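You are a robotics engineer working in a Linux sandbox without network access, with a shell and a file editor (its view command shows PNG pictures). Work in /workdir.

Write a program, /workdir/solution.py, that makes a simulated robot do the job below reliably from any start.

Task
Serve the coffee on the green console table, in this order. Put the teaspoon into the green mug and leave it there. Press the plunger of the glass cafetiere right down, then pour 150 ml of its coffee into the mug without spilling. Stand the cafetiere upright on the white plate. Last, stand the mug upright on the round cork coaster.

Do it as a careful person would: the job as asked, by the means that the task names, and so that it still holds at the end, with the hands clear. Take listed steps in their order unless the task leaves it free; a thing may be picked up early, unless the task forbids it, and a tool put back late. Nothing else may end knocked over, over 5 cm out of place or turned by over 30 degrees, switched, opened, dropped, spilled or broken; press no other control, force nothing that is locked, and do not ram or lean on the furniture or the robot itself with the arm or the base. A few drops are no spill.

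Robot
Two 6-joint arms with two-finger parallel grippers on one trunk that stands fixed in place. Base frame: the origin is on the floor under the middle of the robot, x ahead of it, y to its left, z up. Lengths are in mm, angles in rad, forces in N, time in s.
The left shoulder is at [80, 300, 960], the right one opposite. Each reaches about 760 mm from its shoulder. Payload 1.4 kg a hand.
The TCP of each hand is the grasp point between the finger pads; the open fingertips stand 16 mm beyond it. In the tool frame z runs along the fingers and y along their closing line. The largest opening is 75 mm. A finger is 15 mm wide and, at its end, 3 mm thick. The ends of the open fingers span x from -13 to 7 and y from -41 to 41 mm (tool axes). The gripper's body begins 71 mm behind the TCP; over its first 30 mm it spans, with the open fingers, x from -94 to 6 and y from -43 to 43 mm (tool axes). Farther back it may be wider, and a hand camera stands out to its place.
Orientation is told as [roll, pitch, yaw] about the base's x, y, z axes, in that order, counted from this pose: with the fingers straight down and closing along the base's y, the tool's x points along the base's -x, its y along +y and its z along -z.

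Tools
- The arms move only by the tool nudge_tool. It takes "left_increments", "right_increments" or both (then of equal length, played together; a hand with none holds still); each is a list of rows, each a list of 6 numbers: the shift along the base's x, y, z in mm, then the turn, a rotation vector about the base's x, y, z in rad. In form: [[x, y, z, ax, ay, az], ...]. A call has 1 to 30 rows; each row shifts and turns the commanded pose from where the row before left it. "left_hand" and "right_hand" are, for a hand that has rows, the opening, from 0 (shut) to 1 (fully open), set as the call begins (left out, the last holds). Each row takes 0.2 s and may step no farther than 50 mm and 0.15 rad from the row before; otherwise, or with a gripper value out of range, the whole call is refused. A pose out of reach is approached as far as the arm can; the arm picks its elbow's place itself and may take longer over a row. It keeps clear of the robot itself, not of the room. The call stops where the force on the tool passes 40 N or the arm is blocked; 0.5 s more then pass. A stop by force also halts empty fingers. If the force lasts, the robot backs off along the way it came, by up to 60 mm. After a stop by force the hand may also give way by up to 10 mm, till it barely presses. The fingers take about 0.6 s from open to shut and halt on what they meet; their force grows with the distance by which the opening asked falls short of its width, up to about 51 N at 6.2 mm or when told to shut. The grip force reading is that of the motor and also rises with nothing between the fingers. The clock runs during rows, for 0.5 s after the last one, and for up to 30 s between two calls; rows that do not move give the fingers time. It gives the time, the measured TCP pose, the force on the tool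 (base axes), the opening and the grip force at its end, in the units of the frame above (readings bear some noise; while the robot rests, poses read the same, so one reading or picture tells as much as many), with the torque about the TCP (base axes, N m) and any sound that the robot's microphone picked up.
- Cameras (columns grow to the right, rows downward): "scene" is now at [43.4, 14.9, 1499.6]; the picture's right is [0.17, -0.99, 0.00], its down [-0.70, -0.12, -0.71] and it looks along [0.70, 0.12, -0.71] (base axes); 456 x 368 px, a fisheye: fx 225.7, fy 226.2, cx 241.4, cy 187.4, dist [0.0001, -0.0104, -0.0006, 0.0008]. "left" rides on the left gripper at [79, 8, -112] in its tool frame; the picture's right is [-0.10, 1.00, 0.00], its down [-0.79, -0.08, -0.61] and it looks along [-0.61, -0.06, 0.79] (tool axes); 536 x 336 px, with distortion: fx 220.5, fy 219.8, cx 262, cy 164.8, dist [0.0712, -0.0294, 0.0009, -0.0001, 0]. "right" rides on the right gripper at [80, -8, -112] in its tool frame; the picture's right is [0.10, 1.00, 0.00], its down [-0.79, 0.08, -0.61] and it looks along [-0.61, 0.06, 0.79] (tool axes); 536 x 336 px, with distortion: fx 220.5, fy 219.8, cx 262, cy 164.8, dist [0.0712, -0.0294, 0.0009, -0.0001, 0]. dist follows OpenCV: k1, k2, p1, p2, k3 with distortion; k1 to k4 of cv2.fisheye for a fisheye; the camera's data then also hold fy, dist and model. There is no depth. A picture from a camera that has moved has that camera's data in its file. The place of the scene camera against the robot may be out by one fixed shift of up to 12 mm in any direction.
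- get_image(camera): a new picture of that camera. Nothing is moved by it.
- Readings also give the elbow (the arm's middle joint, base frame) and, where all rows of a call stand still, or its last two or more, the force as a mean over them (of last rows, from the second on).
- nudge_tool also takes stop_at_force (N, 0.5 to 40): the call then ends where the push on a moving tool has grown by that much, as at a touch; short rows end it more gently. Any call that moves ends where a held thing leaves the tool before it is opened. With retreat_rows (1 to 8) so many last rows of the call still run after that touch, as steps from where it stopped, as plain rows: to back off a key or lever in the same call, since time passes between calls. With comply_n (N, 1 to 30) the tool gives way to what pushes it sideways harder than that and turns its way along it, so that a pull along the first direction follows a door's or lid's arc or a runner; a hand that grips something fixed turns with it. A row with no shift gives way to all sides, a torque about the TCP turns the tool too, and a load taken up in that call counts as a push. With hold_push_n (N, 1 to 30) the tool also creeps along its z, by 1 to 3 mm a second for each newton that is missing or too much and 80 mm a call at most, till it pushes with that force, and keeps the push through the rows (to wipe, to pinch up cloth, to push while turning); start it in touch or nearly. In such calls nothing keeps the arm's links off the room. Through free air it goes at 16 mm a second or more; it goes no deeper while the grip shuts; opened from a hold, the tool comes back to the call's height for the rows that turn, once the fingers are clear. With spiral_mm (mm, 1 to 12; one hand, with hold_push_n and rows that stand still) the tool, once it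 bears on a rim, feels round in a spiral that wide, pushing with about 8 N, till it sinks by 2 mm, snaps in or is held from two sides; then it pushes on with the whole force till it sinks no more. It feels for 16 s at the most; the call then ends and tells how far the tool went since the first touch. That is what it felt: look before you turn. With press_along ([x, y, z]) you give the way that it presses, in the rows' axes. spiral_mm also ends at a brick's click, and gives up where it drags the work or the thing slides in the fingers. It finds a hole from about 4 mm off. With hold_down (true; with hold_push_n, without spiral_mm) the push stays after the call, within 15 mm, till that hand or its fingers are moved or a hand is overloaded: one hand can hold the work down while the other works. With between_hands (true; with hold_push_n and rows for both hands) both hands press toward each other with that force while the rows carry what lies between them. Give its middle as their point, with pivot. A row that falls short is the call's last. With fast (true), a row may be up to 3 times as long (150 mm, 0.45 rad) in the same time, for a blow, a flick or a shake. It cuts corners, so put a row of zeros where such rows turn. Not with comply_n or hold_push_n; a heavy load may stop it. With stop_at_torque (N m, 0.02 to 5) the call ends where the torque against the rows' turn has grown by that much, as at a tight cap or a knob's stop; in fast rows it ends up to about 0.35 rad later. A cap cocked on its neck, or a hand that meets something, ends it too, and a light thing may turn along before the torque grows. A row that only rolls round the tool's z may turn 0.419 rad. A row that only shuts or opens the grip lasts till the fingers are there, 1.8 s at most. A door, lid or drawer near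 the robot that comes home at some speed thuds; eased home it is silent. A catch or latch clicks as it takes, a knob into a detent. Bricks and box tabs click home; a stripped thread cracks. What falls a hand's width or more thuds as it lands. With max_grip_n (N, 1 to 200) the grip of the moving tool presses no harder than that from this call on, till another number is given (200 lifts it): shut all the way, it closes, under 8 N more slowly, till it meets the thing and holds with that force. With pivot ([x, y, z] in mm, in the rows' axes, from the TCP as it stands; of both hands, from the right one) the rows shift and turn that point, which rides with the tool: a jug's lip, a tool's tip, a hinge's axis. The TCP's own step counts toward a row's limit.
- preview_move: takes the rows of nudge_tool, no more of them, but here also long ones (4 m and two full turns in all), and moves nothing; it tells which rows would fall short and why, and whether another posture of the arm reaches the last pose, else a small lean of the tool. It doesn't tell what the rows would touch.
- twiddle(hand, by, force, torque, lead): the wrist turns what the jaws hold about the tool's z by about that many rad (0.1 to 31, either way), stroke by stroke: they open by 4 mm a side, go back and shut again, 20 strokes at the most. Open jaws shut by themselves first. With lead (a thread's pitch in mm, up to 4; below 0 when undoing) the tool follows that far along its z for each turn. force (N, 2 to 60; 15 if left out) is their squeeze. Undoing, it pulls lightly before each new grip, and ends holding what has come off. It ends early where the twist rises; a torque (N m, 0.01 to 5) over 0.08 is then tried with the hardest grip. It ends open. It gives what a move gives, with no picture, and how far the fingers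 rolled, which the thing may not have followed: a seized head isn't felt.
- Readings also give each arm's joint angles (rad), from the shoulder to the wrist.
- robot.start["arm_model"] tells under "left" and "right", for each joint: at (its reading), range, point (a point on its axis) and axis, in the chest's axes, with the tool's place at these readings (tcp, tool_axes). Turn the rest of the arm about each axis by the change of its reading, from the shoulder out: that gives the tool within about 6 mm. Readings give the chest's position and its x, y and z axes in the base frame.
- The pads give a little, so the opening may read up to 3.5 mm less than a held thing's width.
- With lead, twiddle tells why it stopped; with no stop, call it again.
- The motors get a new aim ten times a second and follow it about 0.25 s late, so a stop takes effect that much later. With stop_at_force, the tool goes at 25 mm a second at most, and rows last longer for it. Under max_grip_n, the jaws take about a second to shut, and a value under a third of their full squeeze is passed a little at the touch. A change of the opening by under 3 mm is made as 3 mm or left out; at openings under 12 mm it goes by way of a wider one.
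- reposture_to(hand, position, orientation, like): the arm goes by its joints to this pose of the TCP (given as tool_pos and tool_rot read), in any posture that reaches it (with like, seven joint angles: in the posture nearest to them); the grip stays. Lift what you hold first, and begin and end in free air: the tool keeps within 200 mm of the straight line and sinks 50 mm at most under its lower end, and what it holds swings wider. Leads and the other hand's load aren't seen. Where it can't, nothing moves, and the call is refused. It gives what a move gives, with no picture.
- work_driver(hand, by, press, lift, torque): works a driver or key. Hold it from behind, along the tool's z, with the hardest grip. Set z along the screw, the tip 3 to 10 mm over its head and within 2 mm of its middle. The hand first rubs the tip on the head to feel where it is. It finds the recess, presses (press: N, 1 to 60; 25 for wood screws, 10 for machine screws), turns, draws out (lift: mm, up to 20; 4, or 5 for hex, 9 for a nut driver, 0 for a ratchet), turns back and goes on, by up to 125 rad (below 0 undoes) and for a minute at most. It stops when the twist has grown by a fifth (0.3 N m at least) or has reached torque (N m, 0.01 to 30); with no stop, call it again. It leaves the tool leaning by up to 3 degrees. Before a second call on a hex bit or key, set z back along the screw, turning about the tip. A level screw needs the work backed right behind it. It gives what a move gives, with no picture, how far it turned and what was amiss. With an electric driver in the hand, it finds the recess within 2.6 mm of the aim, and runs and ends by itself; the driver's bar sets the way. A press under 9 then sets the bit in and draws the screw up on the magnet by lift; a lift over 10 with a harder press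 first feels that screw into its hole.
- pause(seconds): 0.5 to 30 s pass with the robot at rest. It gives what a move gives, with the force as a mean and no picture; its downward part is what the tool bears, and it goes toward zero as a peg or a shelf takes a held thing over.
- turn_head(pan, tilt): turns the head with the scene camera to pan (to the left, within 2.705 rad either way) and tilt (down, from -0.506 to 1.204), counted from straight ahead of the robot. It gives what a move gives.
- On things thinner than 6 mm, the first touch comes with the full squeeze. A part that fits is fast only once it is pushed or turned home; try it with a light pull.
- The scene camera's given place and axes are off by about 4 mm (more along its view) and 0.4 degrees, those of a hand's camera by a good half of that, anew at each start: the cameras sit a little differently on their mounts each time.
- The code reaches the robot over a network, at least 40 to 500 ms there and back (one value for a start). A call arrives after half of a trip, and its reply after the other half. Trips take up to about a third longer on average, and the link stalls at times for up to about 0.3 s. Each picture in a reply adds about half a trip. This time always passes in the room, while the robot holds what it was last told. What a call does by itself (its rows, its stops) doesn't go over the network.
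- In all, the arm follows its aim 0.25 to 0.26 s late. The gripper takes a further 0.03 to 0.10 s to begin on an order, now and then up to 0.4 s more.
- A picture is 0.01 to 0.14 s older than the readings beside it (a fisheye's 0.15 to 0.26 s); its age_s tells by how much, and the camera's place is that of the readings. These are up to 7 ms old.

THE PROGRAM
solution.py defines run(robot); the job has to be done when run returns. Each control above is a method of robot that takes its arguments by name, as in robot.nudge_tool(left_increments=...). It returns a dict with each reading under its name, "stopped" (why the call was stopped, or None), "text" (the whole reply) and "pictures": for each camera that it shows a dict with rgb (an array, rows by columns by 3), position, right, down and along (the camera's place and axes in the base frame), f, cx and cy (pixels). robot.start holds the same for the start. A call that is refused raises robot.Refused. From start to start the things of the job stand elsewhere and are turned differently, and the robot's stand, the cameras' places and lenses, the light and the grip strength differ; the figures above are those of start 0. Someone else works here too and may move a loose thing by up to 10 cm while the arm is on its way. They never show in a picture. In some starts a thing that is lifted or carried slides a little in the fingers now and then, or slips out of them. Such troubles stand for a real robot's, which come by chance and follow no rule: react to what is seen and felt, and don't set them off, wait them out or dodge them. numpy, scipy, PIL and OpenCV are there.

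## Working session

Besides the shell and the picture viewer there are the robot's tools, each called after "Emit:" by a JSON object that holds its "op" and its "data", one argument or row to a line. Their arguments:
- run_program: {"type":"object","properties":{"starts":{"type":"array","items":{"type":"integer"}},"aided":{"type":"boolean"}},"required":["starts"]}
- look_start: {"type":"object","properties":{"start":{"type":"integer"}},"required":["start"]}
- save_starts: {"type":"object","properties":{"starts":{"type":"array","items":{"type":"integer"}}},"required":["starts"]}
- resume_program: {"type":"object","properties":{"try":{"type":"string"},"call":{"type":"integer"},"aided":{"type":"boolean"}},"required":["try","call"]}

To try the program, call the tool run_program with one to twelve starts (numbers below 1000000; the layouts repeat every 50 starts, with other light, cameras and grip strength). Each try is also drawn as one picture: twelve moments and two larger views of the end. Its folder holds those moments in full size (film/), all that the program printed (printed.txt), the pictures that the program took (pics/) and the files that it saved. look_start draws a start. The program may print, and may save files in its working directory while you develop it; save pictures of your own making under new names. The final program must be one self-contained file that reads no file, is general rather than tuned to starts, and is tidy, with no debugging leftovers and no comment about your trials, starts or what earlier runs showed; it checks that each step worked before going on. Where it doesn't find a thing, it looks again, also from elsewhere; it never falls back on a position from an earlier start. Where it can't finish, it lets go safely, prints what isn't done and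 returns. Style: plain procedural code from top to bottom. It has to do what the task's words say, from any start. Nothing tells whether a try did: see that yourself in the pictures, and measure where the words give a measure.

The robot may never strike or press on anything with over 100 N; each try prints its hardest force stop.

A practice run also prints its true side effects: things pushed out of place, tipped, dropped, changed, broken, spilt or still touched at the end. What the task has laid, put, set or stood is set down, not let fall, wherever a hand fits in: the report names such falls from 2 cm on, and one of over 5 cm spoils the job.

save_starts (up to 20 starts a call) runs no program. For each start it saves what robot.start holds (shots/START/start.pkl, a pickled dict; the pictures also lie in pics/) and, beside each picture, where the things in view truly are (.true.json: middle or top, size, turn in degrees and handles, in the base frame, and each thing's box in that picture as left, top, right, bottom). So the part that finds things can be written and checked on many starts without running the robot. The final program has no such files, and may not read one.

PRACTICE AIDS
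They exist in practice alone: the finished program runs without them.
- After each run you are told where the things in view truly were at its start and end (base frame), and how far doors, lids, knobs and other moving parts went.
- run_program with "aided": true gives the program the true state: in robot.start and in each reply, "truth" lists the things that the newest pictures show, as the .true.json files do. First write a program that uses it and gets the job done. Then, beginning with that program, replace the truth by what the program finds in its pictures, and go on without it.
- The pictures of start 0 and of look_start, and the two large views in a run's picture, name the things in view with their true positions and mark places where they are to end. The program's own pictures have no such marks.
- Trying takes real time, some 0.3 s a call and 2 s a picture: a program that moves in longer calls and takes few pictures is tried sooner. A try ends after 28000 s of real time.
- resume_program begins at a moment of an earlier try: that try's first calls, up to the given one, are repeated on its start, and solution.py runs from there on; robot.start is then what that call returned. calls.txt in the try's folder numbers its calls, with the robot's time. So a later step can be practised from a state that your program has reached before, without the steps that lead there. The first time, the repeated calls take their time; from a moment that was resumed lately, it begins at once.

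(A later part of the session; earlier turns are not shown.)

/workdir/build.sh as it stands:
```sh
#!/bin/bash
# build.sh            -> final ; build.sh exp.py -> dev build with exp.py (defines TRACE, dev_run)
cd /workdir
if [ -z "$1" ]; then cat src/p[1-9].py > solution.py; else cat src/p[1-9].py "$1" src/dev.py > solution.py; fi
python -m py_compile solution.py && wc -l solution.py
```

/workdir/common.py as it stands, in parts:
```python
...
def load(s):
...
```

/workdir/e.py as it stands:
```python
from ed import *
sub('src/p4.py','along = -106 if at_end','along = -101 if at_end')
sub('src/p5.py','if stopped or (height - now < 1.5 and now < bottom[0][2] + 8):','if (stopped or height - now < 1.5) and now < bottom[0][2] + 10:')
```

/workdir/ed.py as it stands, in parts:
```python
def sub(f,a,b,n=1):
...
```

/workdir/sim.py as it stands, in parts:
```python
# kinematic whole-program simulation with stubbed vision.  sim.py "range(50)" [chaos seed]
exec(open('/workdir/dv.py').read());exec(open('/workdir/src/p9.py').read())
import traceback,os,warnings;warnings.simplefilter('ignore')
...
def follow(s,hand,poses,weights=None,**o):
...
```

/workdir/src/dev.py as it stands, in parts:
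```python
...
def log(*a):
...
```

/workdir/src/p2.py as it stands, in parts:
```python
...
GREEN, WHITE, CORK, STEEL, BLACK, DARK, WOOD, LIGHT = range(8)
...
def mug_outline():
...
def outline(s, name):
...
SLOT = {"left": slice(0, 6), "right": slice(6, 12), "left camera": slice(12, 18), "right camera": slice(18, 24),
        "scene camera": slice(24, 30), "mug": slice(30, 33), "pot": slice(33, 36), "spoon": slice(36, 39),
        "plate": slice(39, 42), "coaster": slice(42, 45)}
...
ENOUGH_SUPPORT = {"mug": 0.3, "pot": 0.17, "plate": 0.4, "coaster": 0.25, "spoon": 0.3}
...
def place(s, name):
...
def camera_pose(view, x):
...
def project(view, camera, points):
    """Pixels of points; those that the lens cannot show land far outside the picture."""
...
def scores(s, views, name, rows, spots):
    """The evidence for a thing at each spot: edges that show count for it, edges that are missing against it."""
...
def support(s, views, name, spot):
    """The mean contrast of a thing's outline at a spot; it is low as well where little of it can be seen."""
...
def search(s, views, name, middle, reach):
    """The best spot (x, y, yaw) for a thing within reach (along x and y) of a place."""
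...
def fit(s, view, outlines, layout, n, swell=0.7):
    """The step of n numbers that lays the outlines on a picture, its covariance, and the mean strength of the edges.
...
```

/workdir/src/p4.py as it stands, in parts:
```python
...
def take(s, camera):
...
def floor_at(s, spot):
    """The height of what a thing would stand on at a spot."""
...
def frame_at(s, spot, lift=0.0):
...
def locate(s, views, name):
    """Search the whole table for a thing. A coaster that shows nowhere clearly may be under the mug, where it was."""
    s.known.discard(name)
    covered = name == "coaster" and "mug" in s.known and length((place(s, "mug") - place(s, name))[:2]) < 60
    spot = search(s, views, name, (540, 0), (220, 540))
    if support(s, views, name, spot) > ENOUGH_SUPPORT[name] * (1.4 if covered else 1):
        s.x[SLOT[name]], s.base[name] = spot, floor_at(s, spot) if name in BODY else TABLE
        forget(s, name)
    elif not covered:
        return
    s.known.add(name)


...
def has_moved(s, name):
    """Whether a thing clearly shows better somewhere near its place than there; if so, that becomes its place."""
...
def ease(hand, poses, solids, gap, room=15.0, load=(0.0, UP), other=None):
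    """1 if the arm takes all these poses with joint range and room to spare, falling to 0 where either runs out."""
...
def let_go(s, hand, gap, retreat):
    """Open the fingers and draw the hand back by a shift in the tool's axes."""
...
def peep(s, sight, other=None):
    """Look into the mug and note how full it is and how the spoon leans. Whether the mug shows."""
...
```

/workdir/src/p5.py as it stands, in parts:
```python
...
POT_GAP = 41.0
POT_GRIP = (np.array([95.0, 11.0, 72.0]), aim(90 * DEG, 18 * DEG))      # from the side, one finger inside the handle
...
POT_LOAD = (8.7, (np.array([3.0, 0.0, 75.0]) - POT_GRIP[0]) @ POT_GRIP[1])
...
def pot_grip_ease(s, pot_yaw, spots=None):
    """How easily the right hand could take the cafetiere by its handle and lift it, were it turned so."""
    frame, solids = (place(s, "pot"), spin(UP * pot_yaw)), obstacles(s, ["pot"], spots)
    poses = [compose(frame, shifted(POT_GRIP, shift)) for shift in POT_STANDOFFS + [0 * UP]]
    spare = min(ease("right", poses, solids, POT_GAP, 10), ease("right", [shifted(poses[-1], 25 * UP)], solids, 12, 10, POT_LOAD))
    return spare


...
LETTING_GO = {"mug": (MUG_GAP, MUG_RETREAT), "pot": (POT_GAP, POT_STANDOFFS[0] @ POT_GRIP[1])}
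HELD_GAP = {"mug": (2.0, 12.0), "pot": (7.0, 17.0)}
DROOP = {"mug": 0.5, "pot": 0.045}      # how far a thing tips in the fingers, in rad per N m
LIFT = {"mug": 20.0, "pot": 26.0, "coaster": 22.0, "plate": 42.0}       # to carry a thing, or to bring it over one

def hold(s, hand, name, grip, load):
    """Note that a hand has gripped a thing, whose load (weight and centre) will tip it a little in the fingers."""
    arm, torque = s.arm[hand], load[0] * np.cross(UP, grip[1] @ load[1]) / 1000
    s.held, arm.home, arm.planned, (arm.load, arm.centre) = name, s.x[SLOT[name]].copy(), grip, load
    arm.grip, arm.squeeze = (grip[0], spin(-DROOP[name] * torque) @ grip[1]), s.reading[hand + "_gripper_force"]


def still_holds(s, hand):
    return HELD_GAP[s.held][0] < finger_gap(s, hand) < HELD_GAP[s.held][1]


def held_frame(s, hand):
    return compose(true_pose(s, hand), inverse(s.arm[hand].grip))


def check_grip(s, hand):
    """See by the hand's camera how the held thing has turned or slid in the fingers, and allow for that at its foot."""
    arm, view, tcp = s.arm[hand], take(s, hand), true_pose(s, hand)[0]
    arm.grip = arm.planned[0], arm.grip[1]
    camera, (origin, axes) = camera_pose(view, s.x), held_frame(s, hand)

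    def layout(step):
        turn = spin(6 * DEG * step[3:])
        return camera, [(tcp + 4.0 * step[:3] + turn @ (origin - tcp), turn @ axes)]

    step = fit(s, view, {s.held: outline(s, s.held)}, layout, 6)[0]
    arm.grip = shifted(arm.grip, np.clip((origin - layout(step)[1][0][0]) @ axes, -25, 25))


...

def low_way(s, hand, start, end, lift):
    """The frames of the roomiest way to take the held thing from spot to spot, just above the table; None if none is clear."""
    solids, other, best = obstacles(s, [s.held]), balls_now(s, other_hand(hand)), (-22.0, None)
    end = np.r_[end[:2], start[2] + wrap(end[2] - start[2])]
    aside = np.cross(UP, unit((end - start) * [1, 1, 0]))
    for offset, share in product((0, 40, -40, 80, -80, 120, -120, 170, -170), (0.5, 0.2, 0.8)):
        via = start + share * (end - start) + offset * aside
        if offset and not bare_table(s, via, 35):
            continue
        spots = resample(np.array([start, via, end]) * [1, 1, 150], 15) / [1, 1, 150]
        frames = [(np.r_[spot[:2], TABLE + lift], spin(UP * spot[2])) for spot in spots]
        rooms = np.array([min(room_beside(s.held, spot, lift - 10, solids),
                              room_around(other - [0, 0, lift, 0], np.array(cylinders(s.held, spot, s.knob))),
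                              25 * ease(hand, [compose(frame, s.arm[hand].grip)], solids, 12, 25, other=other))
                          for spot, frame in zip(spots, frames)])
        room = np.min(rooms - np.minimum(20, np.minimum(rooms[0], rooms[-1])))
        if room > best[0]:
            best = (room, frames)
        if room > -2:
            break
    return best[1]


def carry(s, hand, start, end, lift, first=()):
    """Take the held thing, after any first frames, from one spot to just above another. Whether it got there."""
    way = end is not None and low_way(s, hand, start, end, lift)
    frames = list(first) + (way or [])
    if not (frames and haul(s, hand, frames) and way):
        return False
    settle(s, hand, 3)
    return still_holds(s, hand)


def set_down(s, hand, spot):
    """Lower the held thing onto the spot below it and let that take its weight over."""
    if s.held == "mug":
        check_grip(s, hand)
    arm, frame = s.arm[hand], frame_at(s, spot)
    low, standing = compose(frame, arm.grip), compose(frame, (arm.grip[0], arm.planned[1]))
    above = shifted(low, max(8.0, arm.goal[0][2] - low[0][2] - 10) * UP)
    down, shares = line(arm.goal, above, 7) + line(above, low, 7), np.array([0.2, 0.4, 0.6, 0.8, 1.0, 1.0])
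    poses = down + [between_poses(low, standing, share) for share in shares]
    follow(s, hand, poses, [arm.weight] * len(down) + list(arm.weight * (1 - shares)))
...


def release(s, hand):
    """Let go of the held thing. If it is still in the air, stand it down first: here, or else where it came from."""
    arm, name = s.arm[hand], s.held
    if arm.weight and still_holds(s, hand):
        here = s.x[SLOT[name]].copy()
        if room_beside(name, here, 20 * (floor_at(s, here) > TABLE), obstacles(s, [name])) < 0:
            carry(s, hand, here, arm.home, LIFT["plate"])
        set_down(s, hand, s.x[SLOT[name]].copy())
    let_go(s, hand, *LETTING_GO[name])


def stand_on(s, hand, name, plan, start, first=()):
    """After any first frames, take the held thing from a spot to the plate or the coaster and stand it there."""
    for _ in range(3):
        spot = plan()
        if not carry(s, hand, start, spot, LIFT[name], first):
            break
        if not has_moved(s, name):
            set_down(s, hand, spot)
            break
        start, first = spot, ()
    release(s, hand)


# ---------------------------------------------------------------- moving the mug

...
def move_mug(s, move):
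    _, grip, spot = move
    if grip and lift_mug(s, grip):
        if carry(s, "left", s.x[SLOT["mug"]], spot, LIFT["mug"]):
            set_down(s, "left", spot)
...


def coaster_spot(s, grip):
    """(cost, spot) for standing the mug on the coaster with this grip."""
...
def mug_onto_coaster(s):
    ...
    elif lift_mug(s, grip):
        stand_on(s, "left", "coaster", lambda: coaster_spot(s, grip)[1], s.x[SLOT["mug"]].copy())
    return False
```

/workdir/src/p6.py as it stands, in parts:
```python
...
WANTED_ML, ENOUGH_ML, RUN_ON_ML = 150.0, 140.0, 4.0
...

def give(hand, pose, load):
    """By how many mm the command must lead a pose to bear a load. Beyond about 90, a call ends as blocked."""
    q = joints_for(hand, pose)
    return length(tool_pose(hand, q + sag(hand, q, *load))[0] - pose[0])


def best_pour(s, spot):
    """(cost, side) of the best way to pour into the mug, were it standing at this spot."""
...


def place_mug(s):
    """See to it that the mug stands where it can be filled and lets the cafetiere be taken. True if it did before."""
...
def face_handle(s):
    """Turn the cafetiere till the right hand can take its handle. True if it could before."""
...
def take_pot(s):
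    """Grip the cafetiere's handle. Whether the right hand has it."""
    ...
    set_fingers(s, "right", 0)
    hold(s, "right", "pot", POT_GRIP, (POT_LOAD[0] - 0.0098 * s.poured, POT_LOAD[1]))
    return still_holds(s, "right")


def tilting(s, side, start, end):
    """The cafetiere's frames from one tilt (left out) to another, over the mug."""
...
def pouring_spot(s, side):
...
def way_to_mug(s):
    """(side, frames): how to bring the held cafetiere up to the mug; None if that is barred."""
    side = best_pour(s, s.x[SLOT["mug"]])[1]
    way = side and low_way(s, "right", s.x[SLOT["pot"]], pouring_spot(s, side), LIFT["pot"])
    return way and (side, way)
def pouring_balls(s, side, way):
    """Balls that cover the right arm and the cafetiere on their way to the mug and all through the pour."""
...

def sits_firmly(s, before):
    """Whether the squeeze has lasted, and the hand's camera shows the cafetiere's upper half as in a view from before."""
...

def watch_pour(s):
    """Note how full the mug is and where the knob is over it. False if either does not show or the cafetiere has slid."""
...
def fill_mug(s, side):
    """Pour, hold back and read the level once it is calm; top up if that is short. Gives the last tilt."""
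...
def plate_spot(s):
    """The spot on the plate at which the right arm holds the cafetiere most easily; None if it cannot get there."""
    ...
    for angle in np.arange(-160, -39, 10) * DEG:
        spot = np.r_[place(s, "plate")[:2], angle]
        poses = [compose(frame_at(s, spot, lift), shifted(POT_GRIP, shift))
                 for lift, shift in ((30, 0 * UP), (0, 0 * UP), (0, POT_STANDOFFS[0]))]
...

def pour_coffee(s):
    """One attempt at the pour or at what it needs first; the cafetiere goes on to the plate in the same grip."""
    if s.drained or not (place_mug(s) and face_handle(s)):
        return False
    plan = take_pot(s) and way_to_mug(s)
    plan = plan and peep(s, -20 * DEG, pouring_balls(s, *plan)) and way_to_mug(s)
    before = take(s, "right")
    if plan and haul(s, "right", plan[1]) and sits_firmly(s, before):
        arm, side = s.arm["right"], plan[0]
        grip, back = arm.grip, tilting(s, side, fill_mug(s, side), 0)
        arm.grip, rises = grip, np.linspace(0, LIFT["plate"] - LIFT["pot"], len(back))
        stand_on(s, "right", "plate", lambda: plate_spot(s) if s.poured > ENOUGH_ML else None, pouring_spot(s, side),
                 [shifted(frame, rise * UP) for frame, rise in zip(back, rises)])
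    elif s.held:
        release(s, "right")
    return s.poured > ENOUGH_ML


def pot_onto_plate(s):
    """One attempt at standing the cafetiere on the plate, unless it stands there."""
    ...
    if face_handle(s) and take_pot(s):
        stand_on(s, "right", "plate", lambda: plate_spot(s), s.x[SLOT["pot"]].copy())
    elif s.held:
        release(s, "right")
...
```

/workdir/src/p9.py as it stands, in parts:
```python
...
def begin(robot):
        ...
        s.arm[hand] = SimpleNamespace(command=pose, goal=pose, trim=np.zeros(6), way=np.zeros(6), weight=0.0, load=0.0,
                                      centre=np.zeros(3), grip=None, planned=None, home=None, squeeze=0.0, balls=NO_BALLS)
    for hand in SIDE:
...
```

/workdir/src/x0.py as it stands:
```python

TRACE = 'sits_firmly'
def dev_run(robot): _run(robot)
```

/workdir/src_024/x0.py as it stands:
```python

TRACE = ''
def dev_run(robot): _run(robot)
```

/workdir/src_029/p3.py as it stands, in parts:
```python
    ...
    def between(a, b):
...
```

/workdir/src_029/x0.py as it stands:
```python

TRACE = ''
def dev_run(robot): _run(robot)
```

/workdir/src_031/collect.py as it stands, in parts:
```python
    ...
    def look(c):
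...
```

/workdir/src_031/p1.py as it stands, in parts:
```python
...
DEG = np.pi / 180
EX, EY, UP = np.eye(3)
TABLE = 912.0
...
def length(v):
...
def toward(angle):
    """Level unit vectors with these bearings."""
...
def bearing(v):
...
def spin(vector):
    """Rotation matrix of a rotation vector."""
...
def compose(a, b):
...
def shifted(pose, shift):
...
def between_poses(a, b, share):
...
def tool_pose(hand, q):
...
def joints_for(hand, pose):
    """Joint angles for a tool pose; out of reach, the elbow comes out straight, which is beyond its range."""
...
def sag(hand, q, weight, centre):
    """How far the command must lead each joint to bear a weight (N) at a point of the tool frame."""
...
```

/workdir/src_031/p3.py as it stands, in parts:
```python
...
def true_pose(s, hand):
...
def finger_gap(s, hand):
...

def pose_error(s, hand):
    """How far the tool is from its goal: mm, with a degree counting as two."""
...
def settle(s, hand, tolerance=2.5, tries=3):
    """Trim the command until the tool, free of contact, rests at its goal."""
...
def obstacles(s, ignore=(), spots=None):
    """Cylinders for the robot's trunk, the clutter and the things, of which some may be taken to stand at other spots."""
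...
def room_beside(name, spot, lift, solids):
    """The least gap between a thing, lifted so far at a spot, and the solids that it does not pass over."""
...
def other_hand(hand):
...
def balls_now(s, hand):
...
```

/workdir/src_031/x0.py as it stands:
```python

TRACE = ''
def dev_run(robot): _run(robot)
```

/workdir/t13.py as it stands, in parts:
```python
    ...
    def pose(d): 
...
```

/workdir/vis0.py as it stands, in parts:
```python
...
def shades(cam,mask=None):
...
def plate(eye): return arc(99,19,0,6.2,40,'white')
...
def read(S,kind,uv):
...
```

```bash
cd /workdir; export OMP_NUM_THREADS=1 OPENBLAS_NUM_THREADS=1; cat runs/036_start143/printed.txt | cut -c1-600 | tail; ls runs/036_start143 | head -30; cat > t32.py <<'E'
import glob,re,numpy as np
np.set_printoptions(precision=0,suppress=True)
for f in sorted(glob.glob('runs/03[16]*/log.txt')):
    L=open(f).read().split('\n')
    sd=[i for i,l in enumerate(L) if 'set_down right' in l]
    if not sd: continue
    i=sd[-1]; want=np.array(re.search(r'\[(.*)\]',L[i])[1].split(),float)
    at=[l for l in L[i:] if ' AT ' in l][-1]
    g=lambda n:np.array(re.search(n+r' \[([^\]]*)\]',at)[1].split(),float)
    try: pot,plate,mug,co=g('pot'),g('plate'),g('mug'),g('coaster')
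    except: continue
    d=pot[:2]-want[:2]; a=want[2]; c,s=np.cos(a),np.sin(a)
    fl=[l for l in L[i:i+4] if '. r' in l][0]
    print(f[5:17],'want',want[:2],'%4.0f'%(a*57.3),'turn %4.0f'%((pot[2]-a*57.3+180)%360-180),'off',d,'local',np.array([c*d[0]+s*d[1],-s*d[0]+c*d[1]]),'vs plate',pot[:2]-plate[:2],re.search(r'err (\[.*?\])',fl)[1],'| mug',mug[:2]-co[:2])
E
python t32.py
```

```text
calls.txt
film
film.png
log.txt
moves.pkl
pics
printed.txt
snap_1.pkl
snap_10.pkl
snap_2.pkl
snap_3.pkl
snap_4.pkl
snap_5.pkl
snap_6.pkl
snap_7.pkl
snap_8.pkl
snap_9.pkl
solution.py
views.pkl
031_start105 want [ 530. -325.]  -40 turn    0 off [7. 7.] local [ 1. 10.] vs plate [6. 8.] [2.6 0.5 2.1] | mug [ 0. -0.]
031_start110 want [520. -67.]  -92 turn   86 off [ -98. -290.] local [293. -90.] vs plate [ 15. -18.] [12.6 10.4 25.3] | mug [  11. -237.]
031_start113 want [ 480. -378.]  -52 turn    4 off [-3. -6.] local [ 3. -6.] vs plate [-4. -6.] [ 0.6 -2.4  2.6] | mug [0. 1.]
031_start124 want [ 544. -316.]  -40 turn    7 off [3. 2.] local [1. 3.] vs plate [3. 2.] [ 1.8 -0.7  0.6] | mug [ 3. -3.]
031_start125 want [ 571. -308.]  -52 turn    3 off [-1.  2.] local [-2.  1.] vs plate [-2.  3.] [0.6 1.4 1.7] | mug [ 6. -4.]
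031_start133 want [ 511. -374.]  -52 turn    4 off [ 5. -4.] local [6. 2.] vs plate [ 5. -3.] [ 1.7 -1.7  2.8] | mug [0. 1.]
031_start138 want [ 533. -334.]  -52 turn   12 off [15.  6.] local [ 4. 16.] vs plate [12.  8.] [ 3.8 -1.6 16.4] | mug [-1. -2.]
031_start140 want [ 508. -155.]  -40 turn   11 off [ -0. -10.] local [ 6. -8.] vs plate [  2. -10.] [3.  1.3 0.5] | mug [ 5. -2.]
031_start141 want [ 495. -284.]  -40 turn   14 off [ 7. -3.] local [7. 2.] vs plate [ 7. -2.] [ 2.3 -0.3  2.1] | mug [1. 2.]
036_start101 want [ 485. -341.]  -52 turn    6 off [ 4. -2.] local [4. 2.] vs plate [ 3. -2.] [-0.2  0.9  4.6] | mug [4. 2.]
036_start103 want [ 561. -299.]  -40 turn    8 off [ 8. -1.] local [7. 4.] vs plate [ 8. -1.] [ 2.4 -0.5  4.1] | mug [4. 2.]
036_start104 want [ 549. -201.]  -40 turn    2 off [-0. -2.] local [ 1. -1.] vs plate [-0. -2.] [2.  1.4 5.9] | mug [9. 4.]
036_start107 want [ 531. -293.]  -40 turn    7 off [ 7. -7.] local [10. -1.] vs plate [ 9. -7.] [ 0.6 -2.2  0.1] | mug [-5. -2.]
036_start109 want [ 503. -343.]  -52 turn    3 off [ 2. -7.] local [ 7. -2.] vs plate [ 4. -5.] [ 1.1 -1.3 -1.2] | mug [6. 0.]
036_start111 want [ 503. -338.]  -52 turn    7 off [ 5. -4.] local [6. 1.] vs plate [ 4. -5.] [0.6 0.2 8.1] | mug [7. 1.]
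036_start112 want [ 517. -297.]  -40 turn    1 off [6. 1.] local [4. 4.] vs plate [5. 1.] [-1.1 -0.5  5.4] | mug [-8. -5.]
036_start126 want [ 501. -346.]  -52 turn    4 off [ 4. -5.] local [ 7. -0.] vs plate [ 5. -5.] [ 1.1 -0.8  0.3] | mug [ 2. -2.]
036_start138 want [ 531. -336.]  -52 turn    8 off [ 4. -3.] local [5. 1.] vs plate [ 4. -3.] [-0.1  0.6  2. ] | mug [2. 1.]
036_start143 want [ 526. -366.]  -52 turn   11 off [ 10. -13.] local [17. -0.] vs plate [ 10. -13.] [0.1 1.4 3.6] | mug [1. 2.]
```

```bash
cd /workdir; export OMP_NUM_THREADS=1 OPENBLAS_NUM_THREADS=1; cp -r src src_036; cat > e3.py <<'E'
from ed import *
f='src/p5.py'
between(f,'def hold(','def held_frame(','''def hold(s, hand, name, grip, load):
    """Note that a hand has gripped a thing, whose load (weight and centre) will tip it a little in the fingers."""
    arm, torque = s.arm[hand], load[0] * np.cross(UP, grip[1] @ load[1]) / 1000
    s.held, arm.home, arm.planned, (arm.load, arm.centre) = name, s.x[SLOT[name]].copy(), grip, load
    arm.grip, arm.squeeze = (grip[0], spin(-DROOP[name] * torque) @ grip[1]), s.reading[hand + "_gripper_force"]


def still_holds(s, hand):
    return HELD_GAP[s.held][0] < finger_gap(s, hand) < HELD_GAP[s.held][1]


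def holds_tight(s, hand):
    return still_holds(s, hand) and s.reading[hand + "_gripper_force"] > 0.7 * s.arm[hand].squeeze


''')
between(f,'def check_grip(','def low_way(','''def spot_of(frame):
    return np.r_[frame[0][:2], bearing(frame[1][:, 1]) - np.pi / 2]


def mug_slid(s, hand):
    """See by the hand's camera how the mug hangs in the fingers, and allow for that at its foot. Gives how far it slid."""
    arm, view, tcp = s.arm[hand], take(s, hand), true_pose(s, hand)[0]
    arm.grip = arm.planned[0], arm.grip[1]
    camera, (origin, axes) = camera_pose(view, s.x), held_frame(s, hand)

    def layout(step):
        turn = spin(6 * DEG * step[3:])
        return camera, [(tcp + 4.0 * step[:3] + turn @ (origin - tcp), turn @ axes)]

    step = fit(s, view, {"mug": mug_outline()}, layout, 6)[0]
    shift = np.clip((origin - layout(step)[1][0][0]) @ axes, -25, 25)
    arm.grip = shifted(arm.grip, shift)
    return shift[2]


def pot_unmoved(s, hand):
    """Whether the hand's camera shows the cafetiere's upper half as it did at the last look."""
    before, s.arm[hand].view = s.arm[hand].view, take(s, hand)
    corners = project(before, compose(POT_GRIP, before.mount), np.array([(30, -40, 85), (-25, -40, 165)]))
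    (left, top), (right, bottom) = np.sort(corners, 0).astype(int)
    old, new = (np.gradient(cv2.GaussianBlur(view.shades[LIGHT], (0, 0), 1.5), axis=0)[top:bottom, left:right]
                for view in (before, s.arm[hand].view))
    old, new = (np.clip(np.nan_to_num(edges), -0.06, 0.06) for edges in (old[14:-14, 14:-14], new))
    return cv2.matchTemplate(new, old, cv2.TM_CCORR_NORMED).max() > 0.35


def sits_firmly(s, hand):
    """Whether the held thing is still where it was gripped. A picture that tells otherwise time after time is not believed."""
    unmoved = mug_slid(s, hand) < 8 and finger_gap(s, hand) > 4 if s.held == "mug" else pot_unmoved(s, hand)
    s.regrips = 0 if unmoved else s.regrips + 1
    return unmoved or s.regrips > 5


def haul(s, hand, frames):
    """Lead the held thing through frames, taking up its weight first. False if the arm did not follow or the grip gives."""
    if not still_holds(s, hand):
        return False
    arm, weights = s.arm[hand], None
    poses = [compose(frame, arm.grip) for frame in frames]
    if not arm.weight:
        poses = [between_poses(arm.goal, poses[0], share) for share in (0.1, 0.25, 0.45, 0.7)] + poses
        weights = arm.load * np.minimum(np.arange(1, len(poses) + 1) / 4, 1)
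    stopped = follow(s, hand, poses, weights)
    s.x[SLOT[s.held]], s.base[s.held] = spot_of(held_frame(s, hand)), held_frame(s, hand)[0][2]
    return not stopped and pose_error(s, hand) < 45 and holds_tight(s, hand)


''')
sub(f,'''        via = start + share * (end - start) + offset * aside
''','''        via = start + [share, share, 1] * (end - start) + offset * aside
''')
between(f,'def carry(','def set_down(','''def carry(s, hand, end, lift):
    """Take the held thing to just above a spot, checking the grip before it passes over anything. Whether it got there."""
    arm, solids = s.arm[hand], obstacles(s, [s.held])
    way = end is not None and low_way(s, hand, end, lift)
    if not way:
        return False
    clear = list(takewhile(lambda frame: room_beside(s.held, spot_of(frame), 0, solids) > 8, way))
    if len(clear) < len(way):
        halt = max([0] + [i for i, frame in enumerate(clear) if give(hand, compose(frame, arm.grip), (arm.load, arm.centre)) < 75])
        if not (haul(s, hand, way[:halt + 1]) and sits_firmly(s, hand)):
            return False
        way = way[halt + 1:]
    if not haul(s, hand, way):
        return False
    settle(s, hand, 3)
    return holds_tight(s, hand)


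''')
sub(f,'''        check_grip(s, hand)
    arm, frame''','''        mug_slid(s, hand)
    arm, frame''')
between(f,'def release(','# ---------------------------------------------------------------- moving the mug','''def release(s, hand):
    """Let go of the held thing. If it is still in the air, stand it down first: here, or else where it came from."""
    arm, name = s.arm[hand], s.held
    if arm.weight and still_holds(s, hand):
        here = s.x[SLOT[name]].copy()
        if room_beside(name, here, 20 * (floor_at(s, here) > TABLE), obstacles(s, [name])) < 0:
            haul(s, hand, low_way(s, hand, arm.home, LIFT["plate"]) or [frame_at(s, here, LIFT[name])])
        if still_holds(s, hand):
            set_down(s, hand, s.x[SLOT[name]].copy())
    let_go(s, hand, *LETTING_GO[name])


def stand_on(s, hand, name, plan):
    """Take the held thing to the plate or the coaster and stand it there, at the spot that a plan gives."""
    for _ in range(2):
        spot = plan()
        if not carry(s, hand, spot, LIFT[name]):
            break
        if not has_moved(s, name):
            set_down(s, hand, spot)
            break
    release(s, hand)


''')
sub(f,'''def low_way(s, hand, start, end, lift):
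    """The frames of the roomiest way to take the held thing from spot to spot, just above the table; None if none is clear."""
    solids, other, best = obstacles(s, [s.held]), balls_now(s, other_hand(hand)), (-22.0, None)
''','''def low_way(s, hand, end, lift):
    """The frames of the roomiest way to take the held thing to a spot, just above the table; None if none is clear."""
    solids, other, best = obstacles(s, [s.held]), balls_now(s, other_hand(hand)), (-22.0, None)
    start = s.x[SLOT[s.held]]
''')
sub(f,'''carry(s, "left", s.x[SLOT["mug"]], spot, LIFT["mug"])''','''carry(s, "left", spot, LIFT["mug"])''')
sub(f,'''lambda: coaster_spot(s, grip)[1], s.x[SLOT["mug"]].copy())''','''lambda: coaster_spot(s, grip)[1])''')
sub(f,'''    spare = min(ease("right", poses, solids, POT_GAP, 10), ease("right", [shifted(poses[-1], 25 * UP)], solids, 12, 10, POT_LOAD))
    return spare
''','''    return min(ease("right", poses, solids, POT_GAP, 10), ease("right", [shifted(poses[-1], 25 * UP)], solids, 12, 10, POT_LOAD))
''')
f='src/p6.py'
between(f,'def give(','def best_pour(','')
between(f,'def sits_firmly(','def watch_pour(','')
sub(f,'''low_way(s, "right", s.x[SLOT["pot"]], pouring_spot(s, side), LIFT["pot"])''','''low_way(s, "right", pouring_spot(s, side), LIFT["pot"])''')
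sub(f,'''    hold(s, "right", "pot", POT_GRIP, (POT_LOAD[0] - 0.0098 * s.poured, POT_LOAD[1]))
''','''    hold(s, "right", "pot", POT_GRIP, (POT_LOAD[0] - 0.0098 * s.poured, POT_LOAD[1]))
    s.arm["right"].view = take(s, "right")
''')
sub(f,'''        spot = np.r_[place(s, "plate")[:2], angle]
''','''        spot = np.r_[(place(s, "plate") - 5 * toward(angle))[:2], angle]        # its foot hangs a little toward the handle
''')
between(f,'def pour_coffee(','def pot_onto_plate(','''def pour_coffee(s):
    """One attempt at the pour or at what it needs first; the cafetiere goes on to the plate in the same grip."""
    if s.drained or not (place_mug(s) and face_handle(s)):
        return False
    plan = take_pot(s) and way_to_mug(s)
    plan = plan and peep(s, -20 * DEG, pouring_balls(s, *plan)) and way_to_mug(s)
    if plan and haul(s, "right", plan[1]) and sits_firmly(s, "right"):
        arm, side = s.arm["right"], plan[0]
        grip, tilt = arm.grip, fill_mug(s, side)
        arm.grip, arm.load = grip, arm.weight
        if haul(s, "right", tilting(s, side, tilt, 0)) and s.poured > ENOUGH_ML and sits_firmly(s, "right"):
            stand_on(s, "right", "plate", lambda: plate_spot(s))
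    if s.held:
        release(s, "right")
    return s.poured > ENOUGH_ML


''')
sub(f,'''        stand_on(s, "right", "plate", lambda: plate_spot(s), s.x[SLOT["pot"]].copy())
    elif s.held:''','''        stand_on(s, "right", "plate", lambda: plate_spot(s))
    if s.held:''')
sub('src/p3.py','''def pose_error(''','''def give(hand, pose, load):
    """By how many mm the command must lead a pose to bear a load. Beyond about 90, a call ends as blocked."""
    q = joints_for(hand, pose)
    return length(tool_pose(hand, q + sag(hand, q, *load))[0] - pose[0])


def pose_error(''')
sub('src/p4.py','''    if support(s, views, name, spot) > ENOUGH_SUPPORT[name] * (1.4 if covered else 1):
''','''    too_little = name == "spoon" and scores(s, views, name, outline(s, name), spot[None])[0] < 17       # any bright edge will do for a bit of it
    if support(s, views, name, spot) > ENOUGH_SUPPORT[name] * (1.4 if covered else 1) and not too_little:
''')
sub('src/p9.py','grip=None, planned=None, home=None,','grip=None, planned=None, home=None, view=None,')
E
PYTHONPATH=/workdir python e3.py; cat sim.py; grep -n "def give\|def best_pour\|def watch_pour" src/*.py
```

```text
# kinematic whole-program simulation with stubbed vision.  sim.py "range(50)" [chaos seed]
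exec(open('/workdir/dv.py').read());exec(open('/workdir/src/p9.py').read())
import traceback,os,warnings;warnings.simplefilter('ignore')
VERB=int(os.environ.get('V',0))
class W: pass
def table_shift(T):
    for k,y in(('middle',-140),('left',176),('right',-457)):
        if k+' console drawer' in T: c=T[k+' console drawer']['centre'];return np.array([c[0]-547,c[1]-y])
def foot_at(y):
    y=y-W.sh[1]
    return W.sh[0]+np.select([y>460,y>215,y>-235,y>-450,y>-740],[999,830,710,635,670],999)
def true_clutter():
    ys=np.arange(-660,680,40.);return np.array([(min(920,foot_at(y-18),foot_at(y+18))+35,y,35,TABLE+240,0) for y in ys])
def bare_table(s,m,r):
    P=m[:2]+np.vstack([k*r*toward(np.arange(12)*np.pi/6)[:,:2] for k in(.5,1)])
    ok=(P[:,0]>380+W.sh[0])&(P[:,0]<foot_at(P[:,1]))&(P[:,1]<460+W.sh[1])
    for n,rr in(('plate',100),('coaster',50)): ok&=length(P-W.T[n][:2])>rr
    return ok.mean()>.85
def note(*a):
    W.notes.append(' '.join(map(str,a)))
    if VERB: print(*a,flush=True)
def setr(s,hand,pose,gap=None):
    r=s.reading=dict(s.reading);r[hand+'_tool_pos']=pose[0];r[hand+'_tool_rot']=Rotation.from_matrix(pose[1]@np.diag([-1.,1,-1])).as_euler('xyz');r['stopped']=None
    if gap is not None: r[hand+'_finger_gap']=gap
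def true_solids(s,ign):
    t=SimpleNamespace(known=set(W.T)-({'spoon'} if W.lean is not None or W.held=='spoon' else set()),x=s.x,knob=W.knob,lean=W.lean,clutter=true_clutter())
    return obstacles(t,ign,W.T)
def follow(s,hand,poses,weights=None,**o):
    arm=s.arm[hand];caller=[f.name for f in traceback.extract_stack()][::-1];trav='travel' in caller[:2]
    if hand+'_hand' in o: setr(s,hand,read_pose(s.reading,hand),75*o[hand+'_hand'])
    near=min(('mug','pot','spoon'),key=lambda n:min(length((p[0][:2]-W.T[n][:2]+(70*toward(W.T[n][2])[:2] if n=='spoon' else 0))) for p in(poses[-1],arm.goal)))
    ign=[] if trav else [near]+(['spoon'] if 'dip_spoon' in caller else [])
    if W.held and W.hand==hand: ign.append(W.held)
    sol=true_solids(s,ign);oth=balls_now(s,other_hand(hand));who=[c for c in caller if c not in('follow','slide','haul','settle','g')][:2]
    worst=500;jm=9
    for p in poses:
        q=joints_for(hand,p);jm=min(jm,joint_margin(q));c=clearance(hand,q,sol,oth,finger_gap(s,hand),arm.balls if trav else NO_BALLS)
        if W.held in BODY and W.hand==hand:
            f=compose(p,inverse(arm.grip))
            if f[1][2,2]>.99 and 'set_down' not in caller and 'let_go' not in caller: c=min(c,room_beside(W.held,np.r_[f[0][:2],bearing(f[1][:,0])],f[0][2]-TABLE,sol)+0)
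        worst=min(worst,c)
    if worst<0 or jm<-.02: note('!%s<%s %s c%.0f j%.2f'%(*who,hand[0],worst,jm))
    if trav and len(poses)>45: note('long%d'%len(poses))
    W.rows+=len(poses);arm.goal=poses[-1];arm.weight=arm.weight if weights is None else weights[-1]
    lag=give(hand,poses[-1],(arm.weight,arm.centre)) if arm.weight>0 else 0
    if lag>78 and 'set_down' not in caller: note('lag%.0f<%s'%(lag,who[0]))
    setr(s,hand,poses[-1])
    if W.held and W.hand==hand:
        f=compose(poses[-1],W.inhand);W.T[W.held]=np.r_[f[0][:2],bearing(f[1][:,0]) if W.held=='spoon' else bearing(f[1][:,1])-np.pi/2];W.tilt=np.arccos(f[1][2,2]);W.f=f
        if W.chaos and W.slips and W.rng.random()<.12 and (W.held=='spoon' or W.tilt<.2) and 'set_down' not in caller and free(s,W.held,W.T[W.held]):
            note('SLIP',W.held);W.slips-=1;W.T[W.held]=W.T[W.held]+W.rng.normal(0,[4,4,.15]);W.held=None;setr(s,hand,poses[-1],0);return 'left'
    if trav and W.chaos and W.shoves and W.rng.random()<.12 and not(W.held=='pot' and W.ml<100):
        for _ in range(20):
            n=W.rng.choice([k for k in THINGS if k!=W.held and(k!='spoon' or W.lean is None)]);sp=W.T[n]+np.r_[W.rng.uniform(40,100)*toward(W.rng.uniform(0,7))[:2],0]
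            if free(s,n,sp,15) and free(s,n,W.T[n]) and min(room_around(balls_now(s,h),np.array(cylinders(n,sp,W.knob))) for h in SIDE)>15:
                note('SHOVE',n,(sp-W.T[n])[:2].round());W.T[n]=sp;W.shoves-=1;break
def free(s,n,sp,room=0):
    c=np.array(cylinders(n,sp));return room_beside(n,sp,0,true_solids(s,[n]))>room and (c[:,0]-c[:,2]).min()>380+W.sh[0] and (c[:,1]+c[:,2]).max()<460+W.sh[1]
def set_fingers(s,hand,gap):
    p=true_pose(s,hand);c=[f.name for f in traceback.extract_stack()]
    if gap==0:
        n='spoon' if 'pinch_spoon' in c else 'mug' if 'lift_mug' in c else 'pot'
        if length((W.T[n]-s.x[SLOT[n]])[:2])<12:
            gap={'spoon':7,'mug':7,'pot':12}[n]
            if 'take_knob' in c: gap=24;W.k0=bearing(p[1][:,2])
            else: W.held,W.hand=n,hand;W.inhand=compose(inverse(p),(np.r_[W.T[n][:2],s.base[n]],spin(UP*W.T[n][2])))
    else:
        if 'twist_pot' in c and finger_gap(s,hand)==24: W.T['pot']=W.T['pot']+[0,0,wrap(bearing(p[1][:,2])-W.k0)]
        if W.held=='spoon' and W.f[1][2,0]<-.7: W.lean=bearing(-W.f[1][:,0])-W.T['mug'][2]
        elif W.held=='spoon' and p[0][2]>TABLE+40: note('!DROP spoon')
        W.held=None
    setr(s,hand,p,gap);return gap
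def see(s,n): s.x[SLOT[n]]=W.T[n]+W.rng.normal(0,[1,1,.02])*W.chaos;s.known.add(n)
def off(s,n): return length((W.T[n]-s.x[SLOT[n]])[:2])
def survey(s):
    for h in SIDE: rest(s,h)
    for h in SIDE:
        if not at_rest(s,h): note('!NOREST',h)
    s.known=set();s.handled=set();W.surveys+=1
    for n in THINGS:
        if n!='spoon' or W.lean is None: see(s,n)
    for n in BODY: s.base[n]=floor_at(s,s.x[SLOT[n]])
    s.front=380+W.sh[0];s.clutter=true_clutter();s.views=W.views;return True
def take(s,c): return None
def undisturbed(s): return all(off(s,n)<15 for n in s.known)
def measure(s,v,n): return off(s,n)<15
def has_moved(s,n):
    if off(s,n)<15: return False
    see(s,n);return True
def check_grip(s,h): pass
def sits_firmly(s,b):
    if W.chaos and W.slips and W.rng.random()<.2: note("SLID");W.slips-=1;return False
    return True
def mug_in_view(s,v): return place(s,'mug')
def spoon_lean(s,v,m): return None if W.lean is None else W.lean+W.T['mug'][2]
def coffee_in_mug(s,v,m): return W.ml
def watch_pour(s): s.poured=W.ml=max(W.ml,(W.tilt/DEG-62)*18);return True
def push_home(s,hand,h,p):
    follow(s,hand,[knob_pose(s,k,h,p) for k in np.linspace(s.knob,KNOB_DOWN,8)]);W.knob=KNOB_DOWN;return 118
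def knob_height(s,v): return W.knob
def traced(name,fmt=None):
    f=globals()[name]
    def g(s,*a,**k):
        t0=time.time();r=f(s,*a,**k);m=fmt(s,a,r) if fmt else name
        if m: note(m)
        if time.time()-t0>8 and name=='travel': note('slow%d'%(time.time()-t0))
        return r
    globals()[name]=g
traced('travel',lambda s,a,r:r and '!travel '+r);traced('lay_spoon',lambda s,a,r:'relay');traced('move_mug',lambda s,a,r:'move%.1f'%a[0][0]);traced('twist_pot',lambda s,a,r:'tw%.0f'%(a[0]/DEG)+('' if r else '!'))
traced('peeping_pose',lambda s,a,r:'!nopeep' if r is None else None);traced('low_way',lambda s,a,r:'!nolow' if r is None else None);traced('plate_spot',lambda s,a,r:'!noplate' if r is None else 'pl%.0f'%(r[2]/DEG))
traced('draw_spoon',lambda s,a,r:'draw%d'%r);traced('best_pick',lambda s,a,r:'P%.1f'%r[0]);traced('best_relay',lambda s,a,r:'R%.1f'%r[0])
def simulate(i,seed):
    st,T=load(i);W.T=truth(T);W.sh=table_shift(T);W.lean=W.held=None;W.knob=KNOB_UP;W.ml=W.rows=W.surveys=0;W.notes=[];W.chaos=seed>0;W.rng=np.random.default_rng(seed*100+i);W.slips=2;W.shoves=1
    s0=state(st);s0.reading=dict(st,left_finger_gap=0);v=make_view(s0,'left',st['pictures']['left']);W.views=[None,v]
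    rb=SimpleNamespace(start=st,pause=lambda **k:W.s.reading)
    b=begin
    def bb(r): W.s=b(r);return W.s
    globals()['begin']=bb;t0=time.time()
    try: run(rb)
    except Exception: note('EXC',traceback.format_exc()[-500:])
    globals()['begin']=b
    ok=W.lean is not None and abs(W.ml-150)<12 and length((W.T['pot']-W.T['plate'])[:2])<20 and length((W.T['mug']-W.T['coaster'])[:2])<15
    n=[];[n.append(k) for k in W.notes if not n or n[-1]!=k]
    print('%2d'%i,'ok' if ok else 'FAIL','r%d s%d %ds'%(W.rows,W.surveys,time.time()-t0),'|'.join(n)[:400],flush=True)
if __name__=='__main__':
    for i in eval(sys.argv[1]): simulate(i,int(sys.argv[2]) if len(sys.argv)>2 else 0)
src/p3.py:45:def give(hand, pose, load):
src/p6.py:18:def best_pour(s, spot):
src/p6.py:95:def watch_pour(s):
```

```bash
cd /workdir; export OMP_NUM_THREADS=1 OPENBLAS_NUM_THREADS=1; python - <<'E'
t=open('sim.py').read()
t=t.replace("def check_grip(s,h): pass","def mug_slid(s,h): return 0").replace(";r['stopped']=None",";r['stopped']=None;r[hand+'_gripper_force']=50")
open('sim.py','w').write(t)
E
head -3 dv.py; (python sim.py "range(0,50,2)" > v/s0.txt 2>&1 &); python sim.py "range(1,50,2)" > v/s1.txt 2>&1; sleep 20; cat v/s0.txt v/s1.txt | cut -c1-170
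```

```text
# offline helpers
import pickle,time,sys
for f in('p1','p2'): exec(open(f'/workdir/src/{f}.py').read())
 0 ok r735 s7 10s P0.6|move0.9|pl-40
 2 ok r1094 s11 36s Pinf|R9.4|move3.2|Pinf|R3.0|relay|P1.2|move2.2|tw-167|tw-87|pl-40
 4 ok r820 s8 11s P1.0|move2.7|tw-85|pl-40
 6 ok r726 s7 9s P2.3|tw-43|pl-40
 8 ok r873 s9 16s P0.1|move2.2|tw172|tw92|pl-40
10 ok r726 s7 10s P3.0|tw73|pl-50
12 ok r771 s7 9s P1.4|tw-86|pl-40
14 ok r830 s8 17s P1.6|move1.7|tw88|pl-50
16 ok r809 s8 13s P1.2|move3.9|tw-79|pl-50
18 ok r779 s8 9s P1.7|tw-127|tw-47|pl-40
20 ok r895 s9 15s P0.8|move2.5|tw167|tw87|pl-40
22 ok r860 s9 15s P0.9|move1.8|tw-96|tw-16|pl-40
24 ok r926 s9 14s P6.3|R4.2|relay|P1.1|move3.2|tw-90|pl-40
26 ok r840 s9 15s P4.3|R1.1|relay|P0.5|move1.5|tw-60|pl-50
28 ok r729 s7 4s P0.2|tw-72|pl-50
30 ok r811 s8 9s P0.8|move1.9|tw-102|pl-40
32 ok r899 s9 10s P1.4|move2.3|tw171|tw91|pl-50
34 ok r905 s9 9s P1.4|move2.0|tw-107|tw-27|pl-40
36 ok r884 s9 9s P0.5|move2.7|tw153|tw73|pl-50
38 ok r809 s8 7s P0.9|move2.1|tw-86|pl-50
40 ok r762 s8 7s P0.5|move1.5|tw41|pl-40
42 ok r792 s8 13s P0.2|move3.6|tw86|pl-40
44 ok r832 s8 11s Pinf|R2.8|relay|P1.3|move2.9|pl-40
46 ok r870 s9 18s P1.0|move3.9|tw143|tw63|pl-40
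48 ok r799 s8 5s P0.8|tw-94|tw-14|pl-50
 1 ok r719 s7 8s P2.6|tw-71|pl-50
 3 ok r816 s8 11s P0.7|move2.7|tw-74|pl-40
 5 ok r897 s9 18s P5.7|R3.7|relay|P0.6|move2.0|tw-102|pl-40
 7 ok r833 s8 13s P1.2|move2.0|tw-75|pl-40
 9 ok r741 s7 11s P0.2|move1.8|pl-50
11 ok r834 s8 22s P5.9|R1.8|relay|P0.6|move0.8|pl-50
13 ok r811 s8 20s P5.4|R1.8|relay|P0.3|move1.3|pl-50
15 ok r717 s7 7s P0.8|tw54|pl-40
17 ok r834 s8 14s P1.4|move1.7|tw70|pl-40
19 ok r917 s9 25s P6.3|R9.8|move5.2|P6.3|R10.2|move1.5|tw-46|pl-40
21 ok r825 s8 8s P0.9|move2.4|tw-90|pl-50
23 ok r717 s7 10s P1.8|move1.7|pl-40
25 ok r757 s7 11s P3.4|move1.0|pl-50
27 ok r685 s7 8s P0.1|move1.1|pl-40
29 ok r718 s7 8s P0.5|move1.8|pl-40
31 ok r805 s8 8s P0.7|move2.4|tw73|pl-40
33 ok r811 s8 16s P5.1|R1.0|relay|P0.5|move1.1|pl-50
35 ok r791 s8 9s P0.7|move2.5|tw-83|pl-40
37 ok r687 s7 6s P0.2|move1.1|pl-40
39 ok r867 s9 10s P0.2|move1.8|tw-118|tw-38|pl-40
41 ok r988 s10 22s Pinf|R1.8|relay|P0.3|move2.1|tw163|tw83|pl-40
43 ok r1001 s10 18s draw1|P5.8|R3.6|relay|P1.0|move1.1|tw34|pl-50
45 ok r825 s8 12s P0.9|move1.8|tw56|pl-40
47 ok r791 s8 8s P0.5|move1.4|tw56|pl-40
49 ok r887 s9 11s P1.0|move2.4|tw144|tw64|pl-40
```

```bash
cd /workdir; printf "\nTRACE = 'sits_firmly mug_slid'\ndef dev_run(robot): _run(robot)\n" > src/x0.py; ./build.sh src/x0.py
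```

```text
1950 solution.py
```

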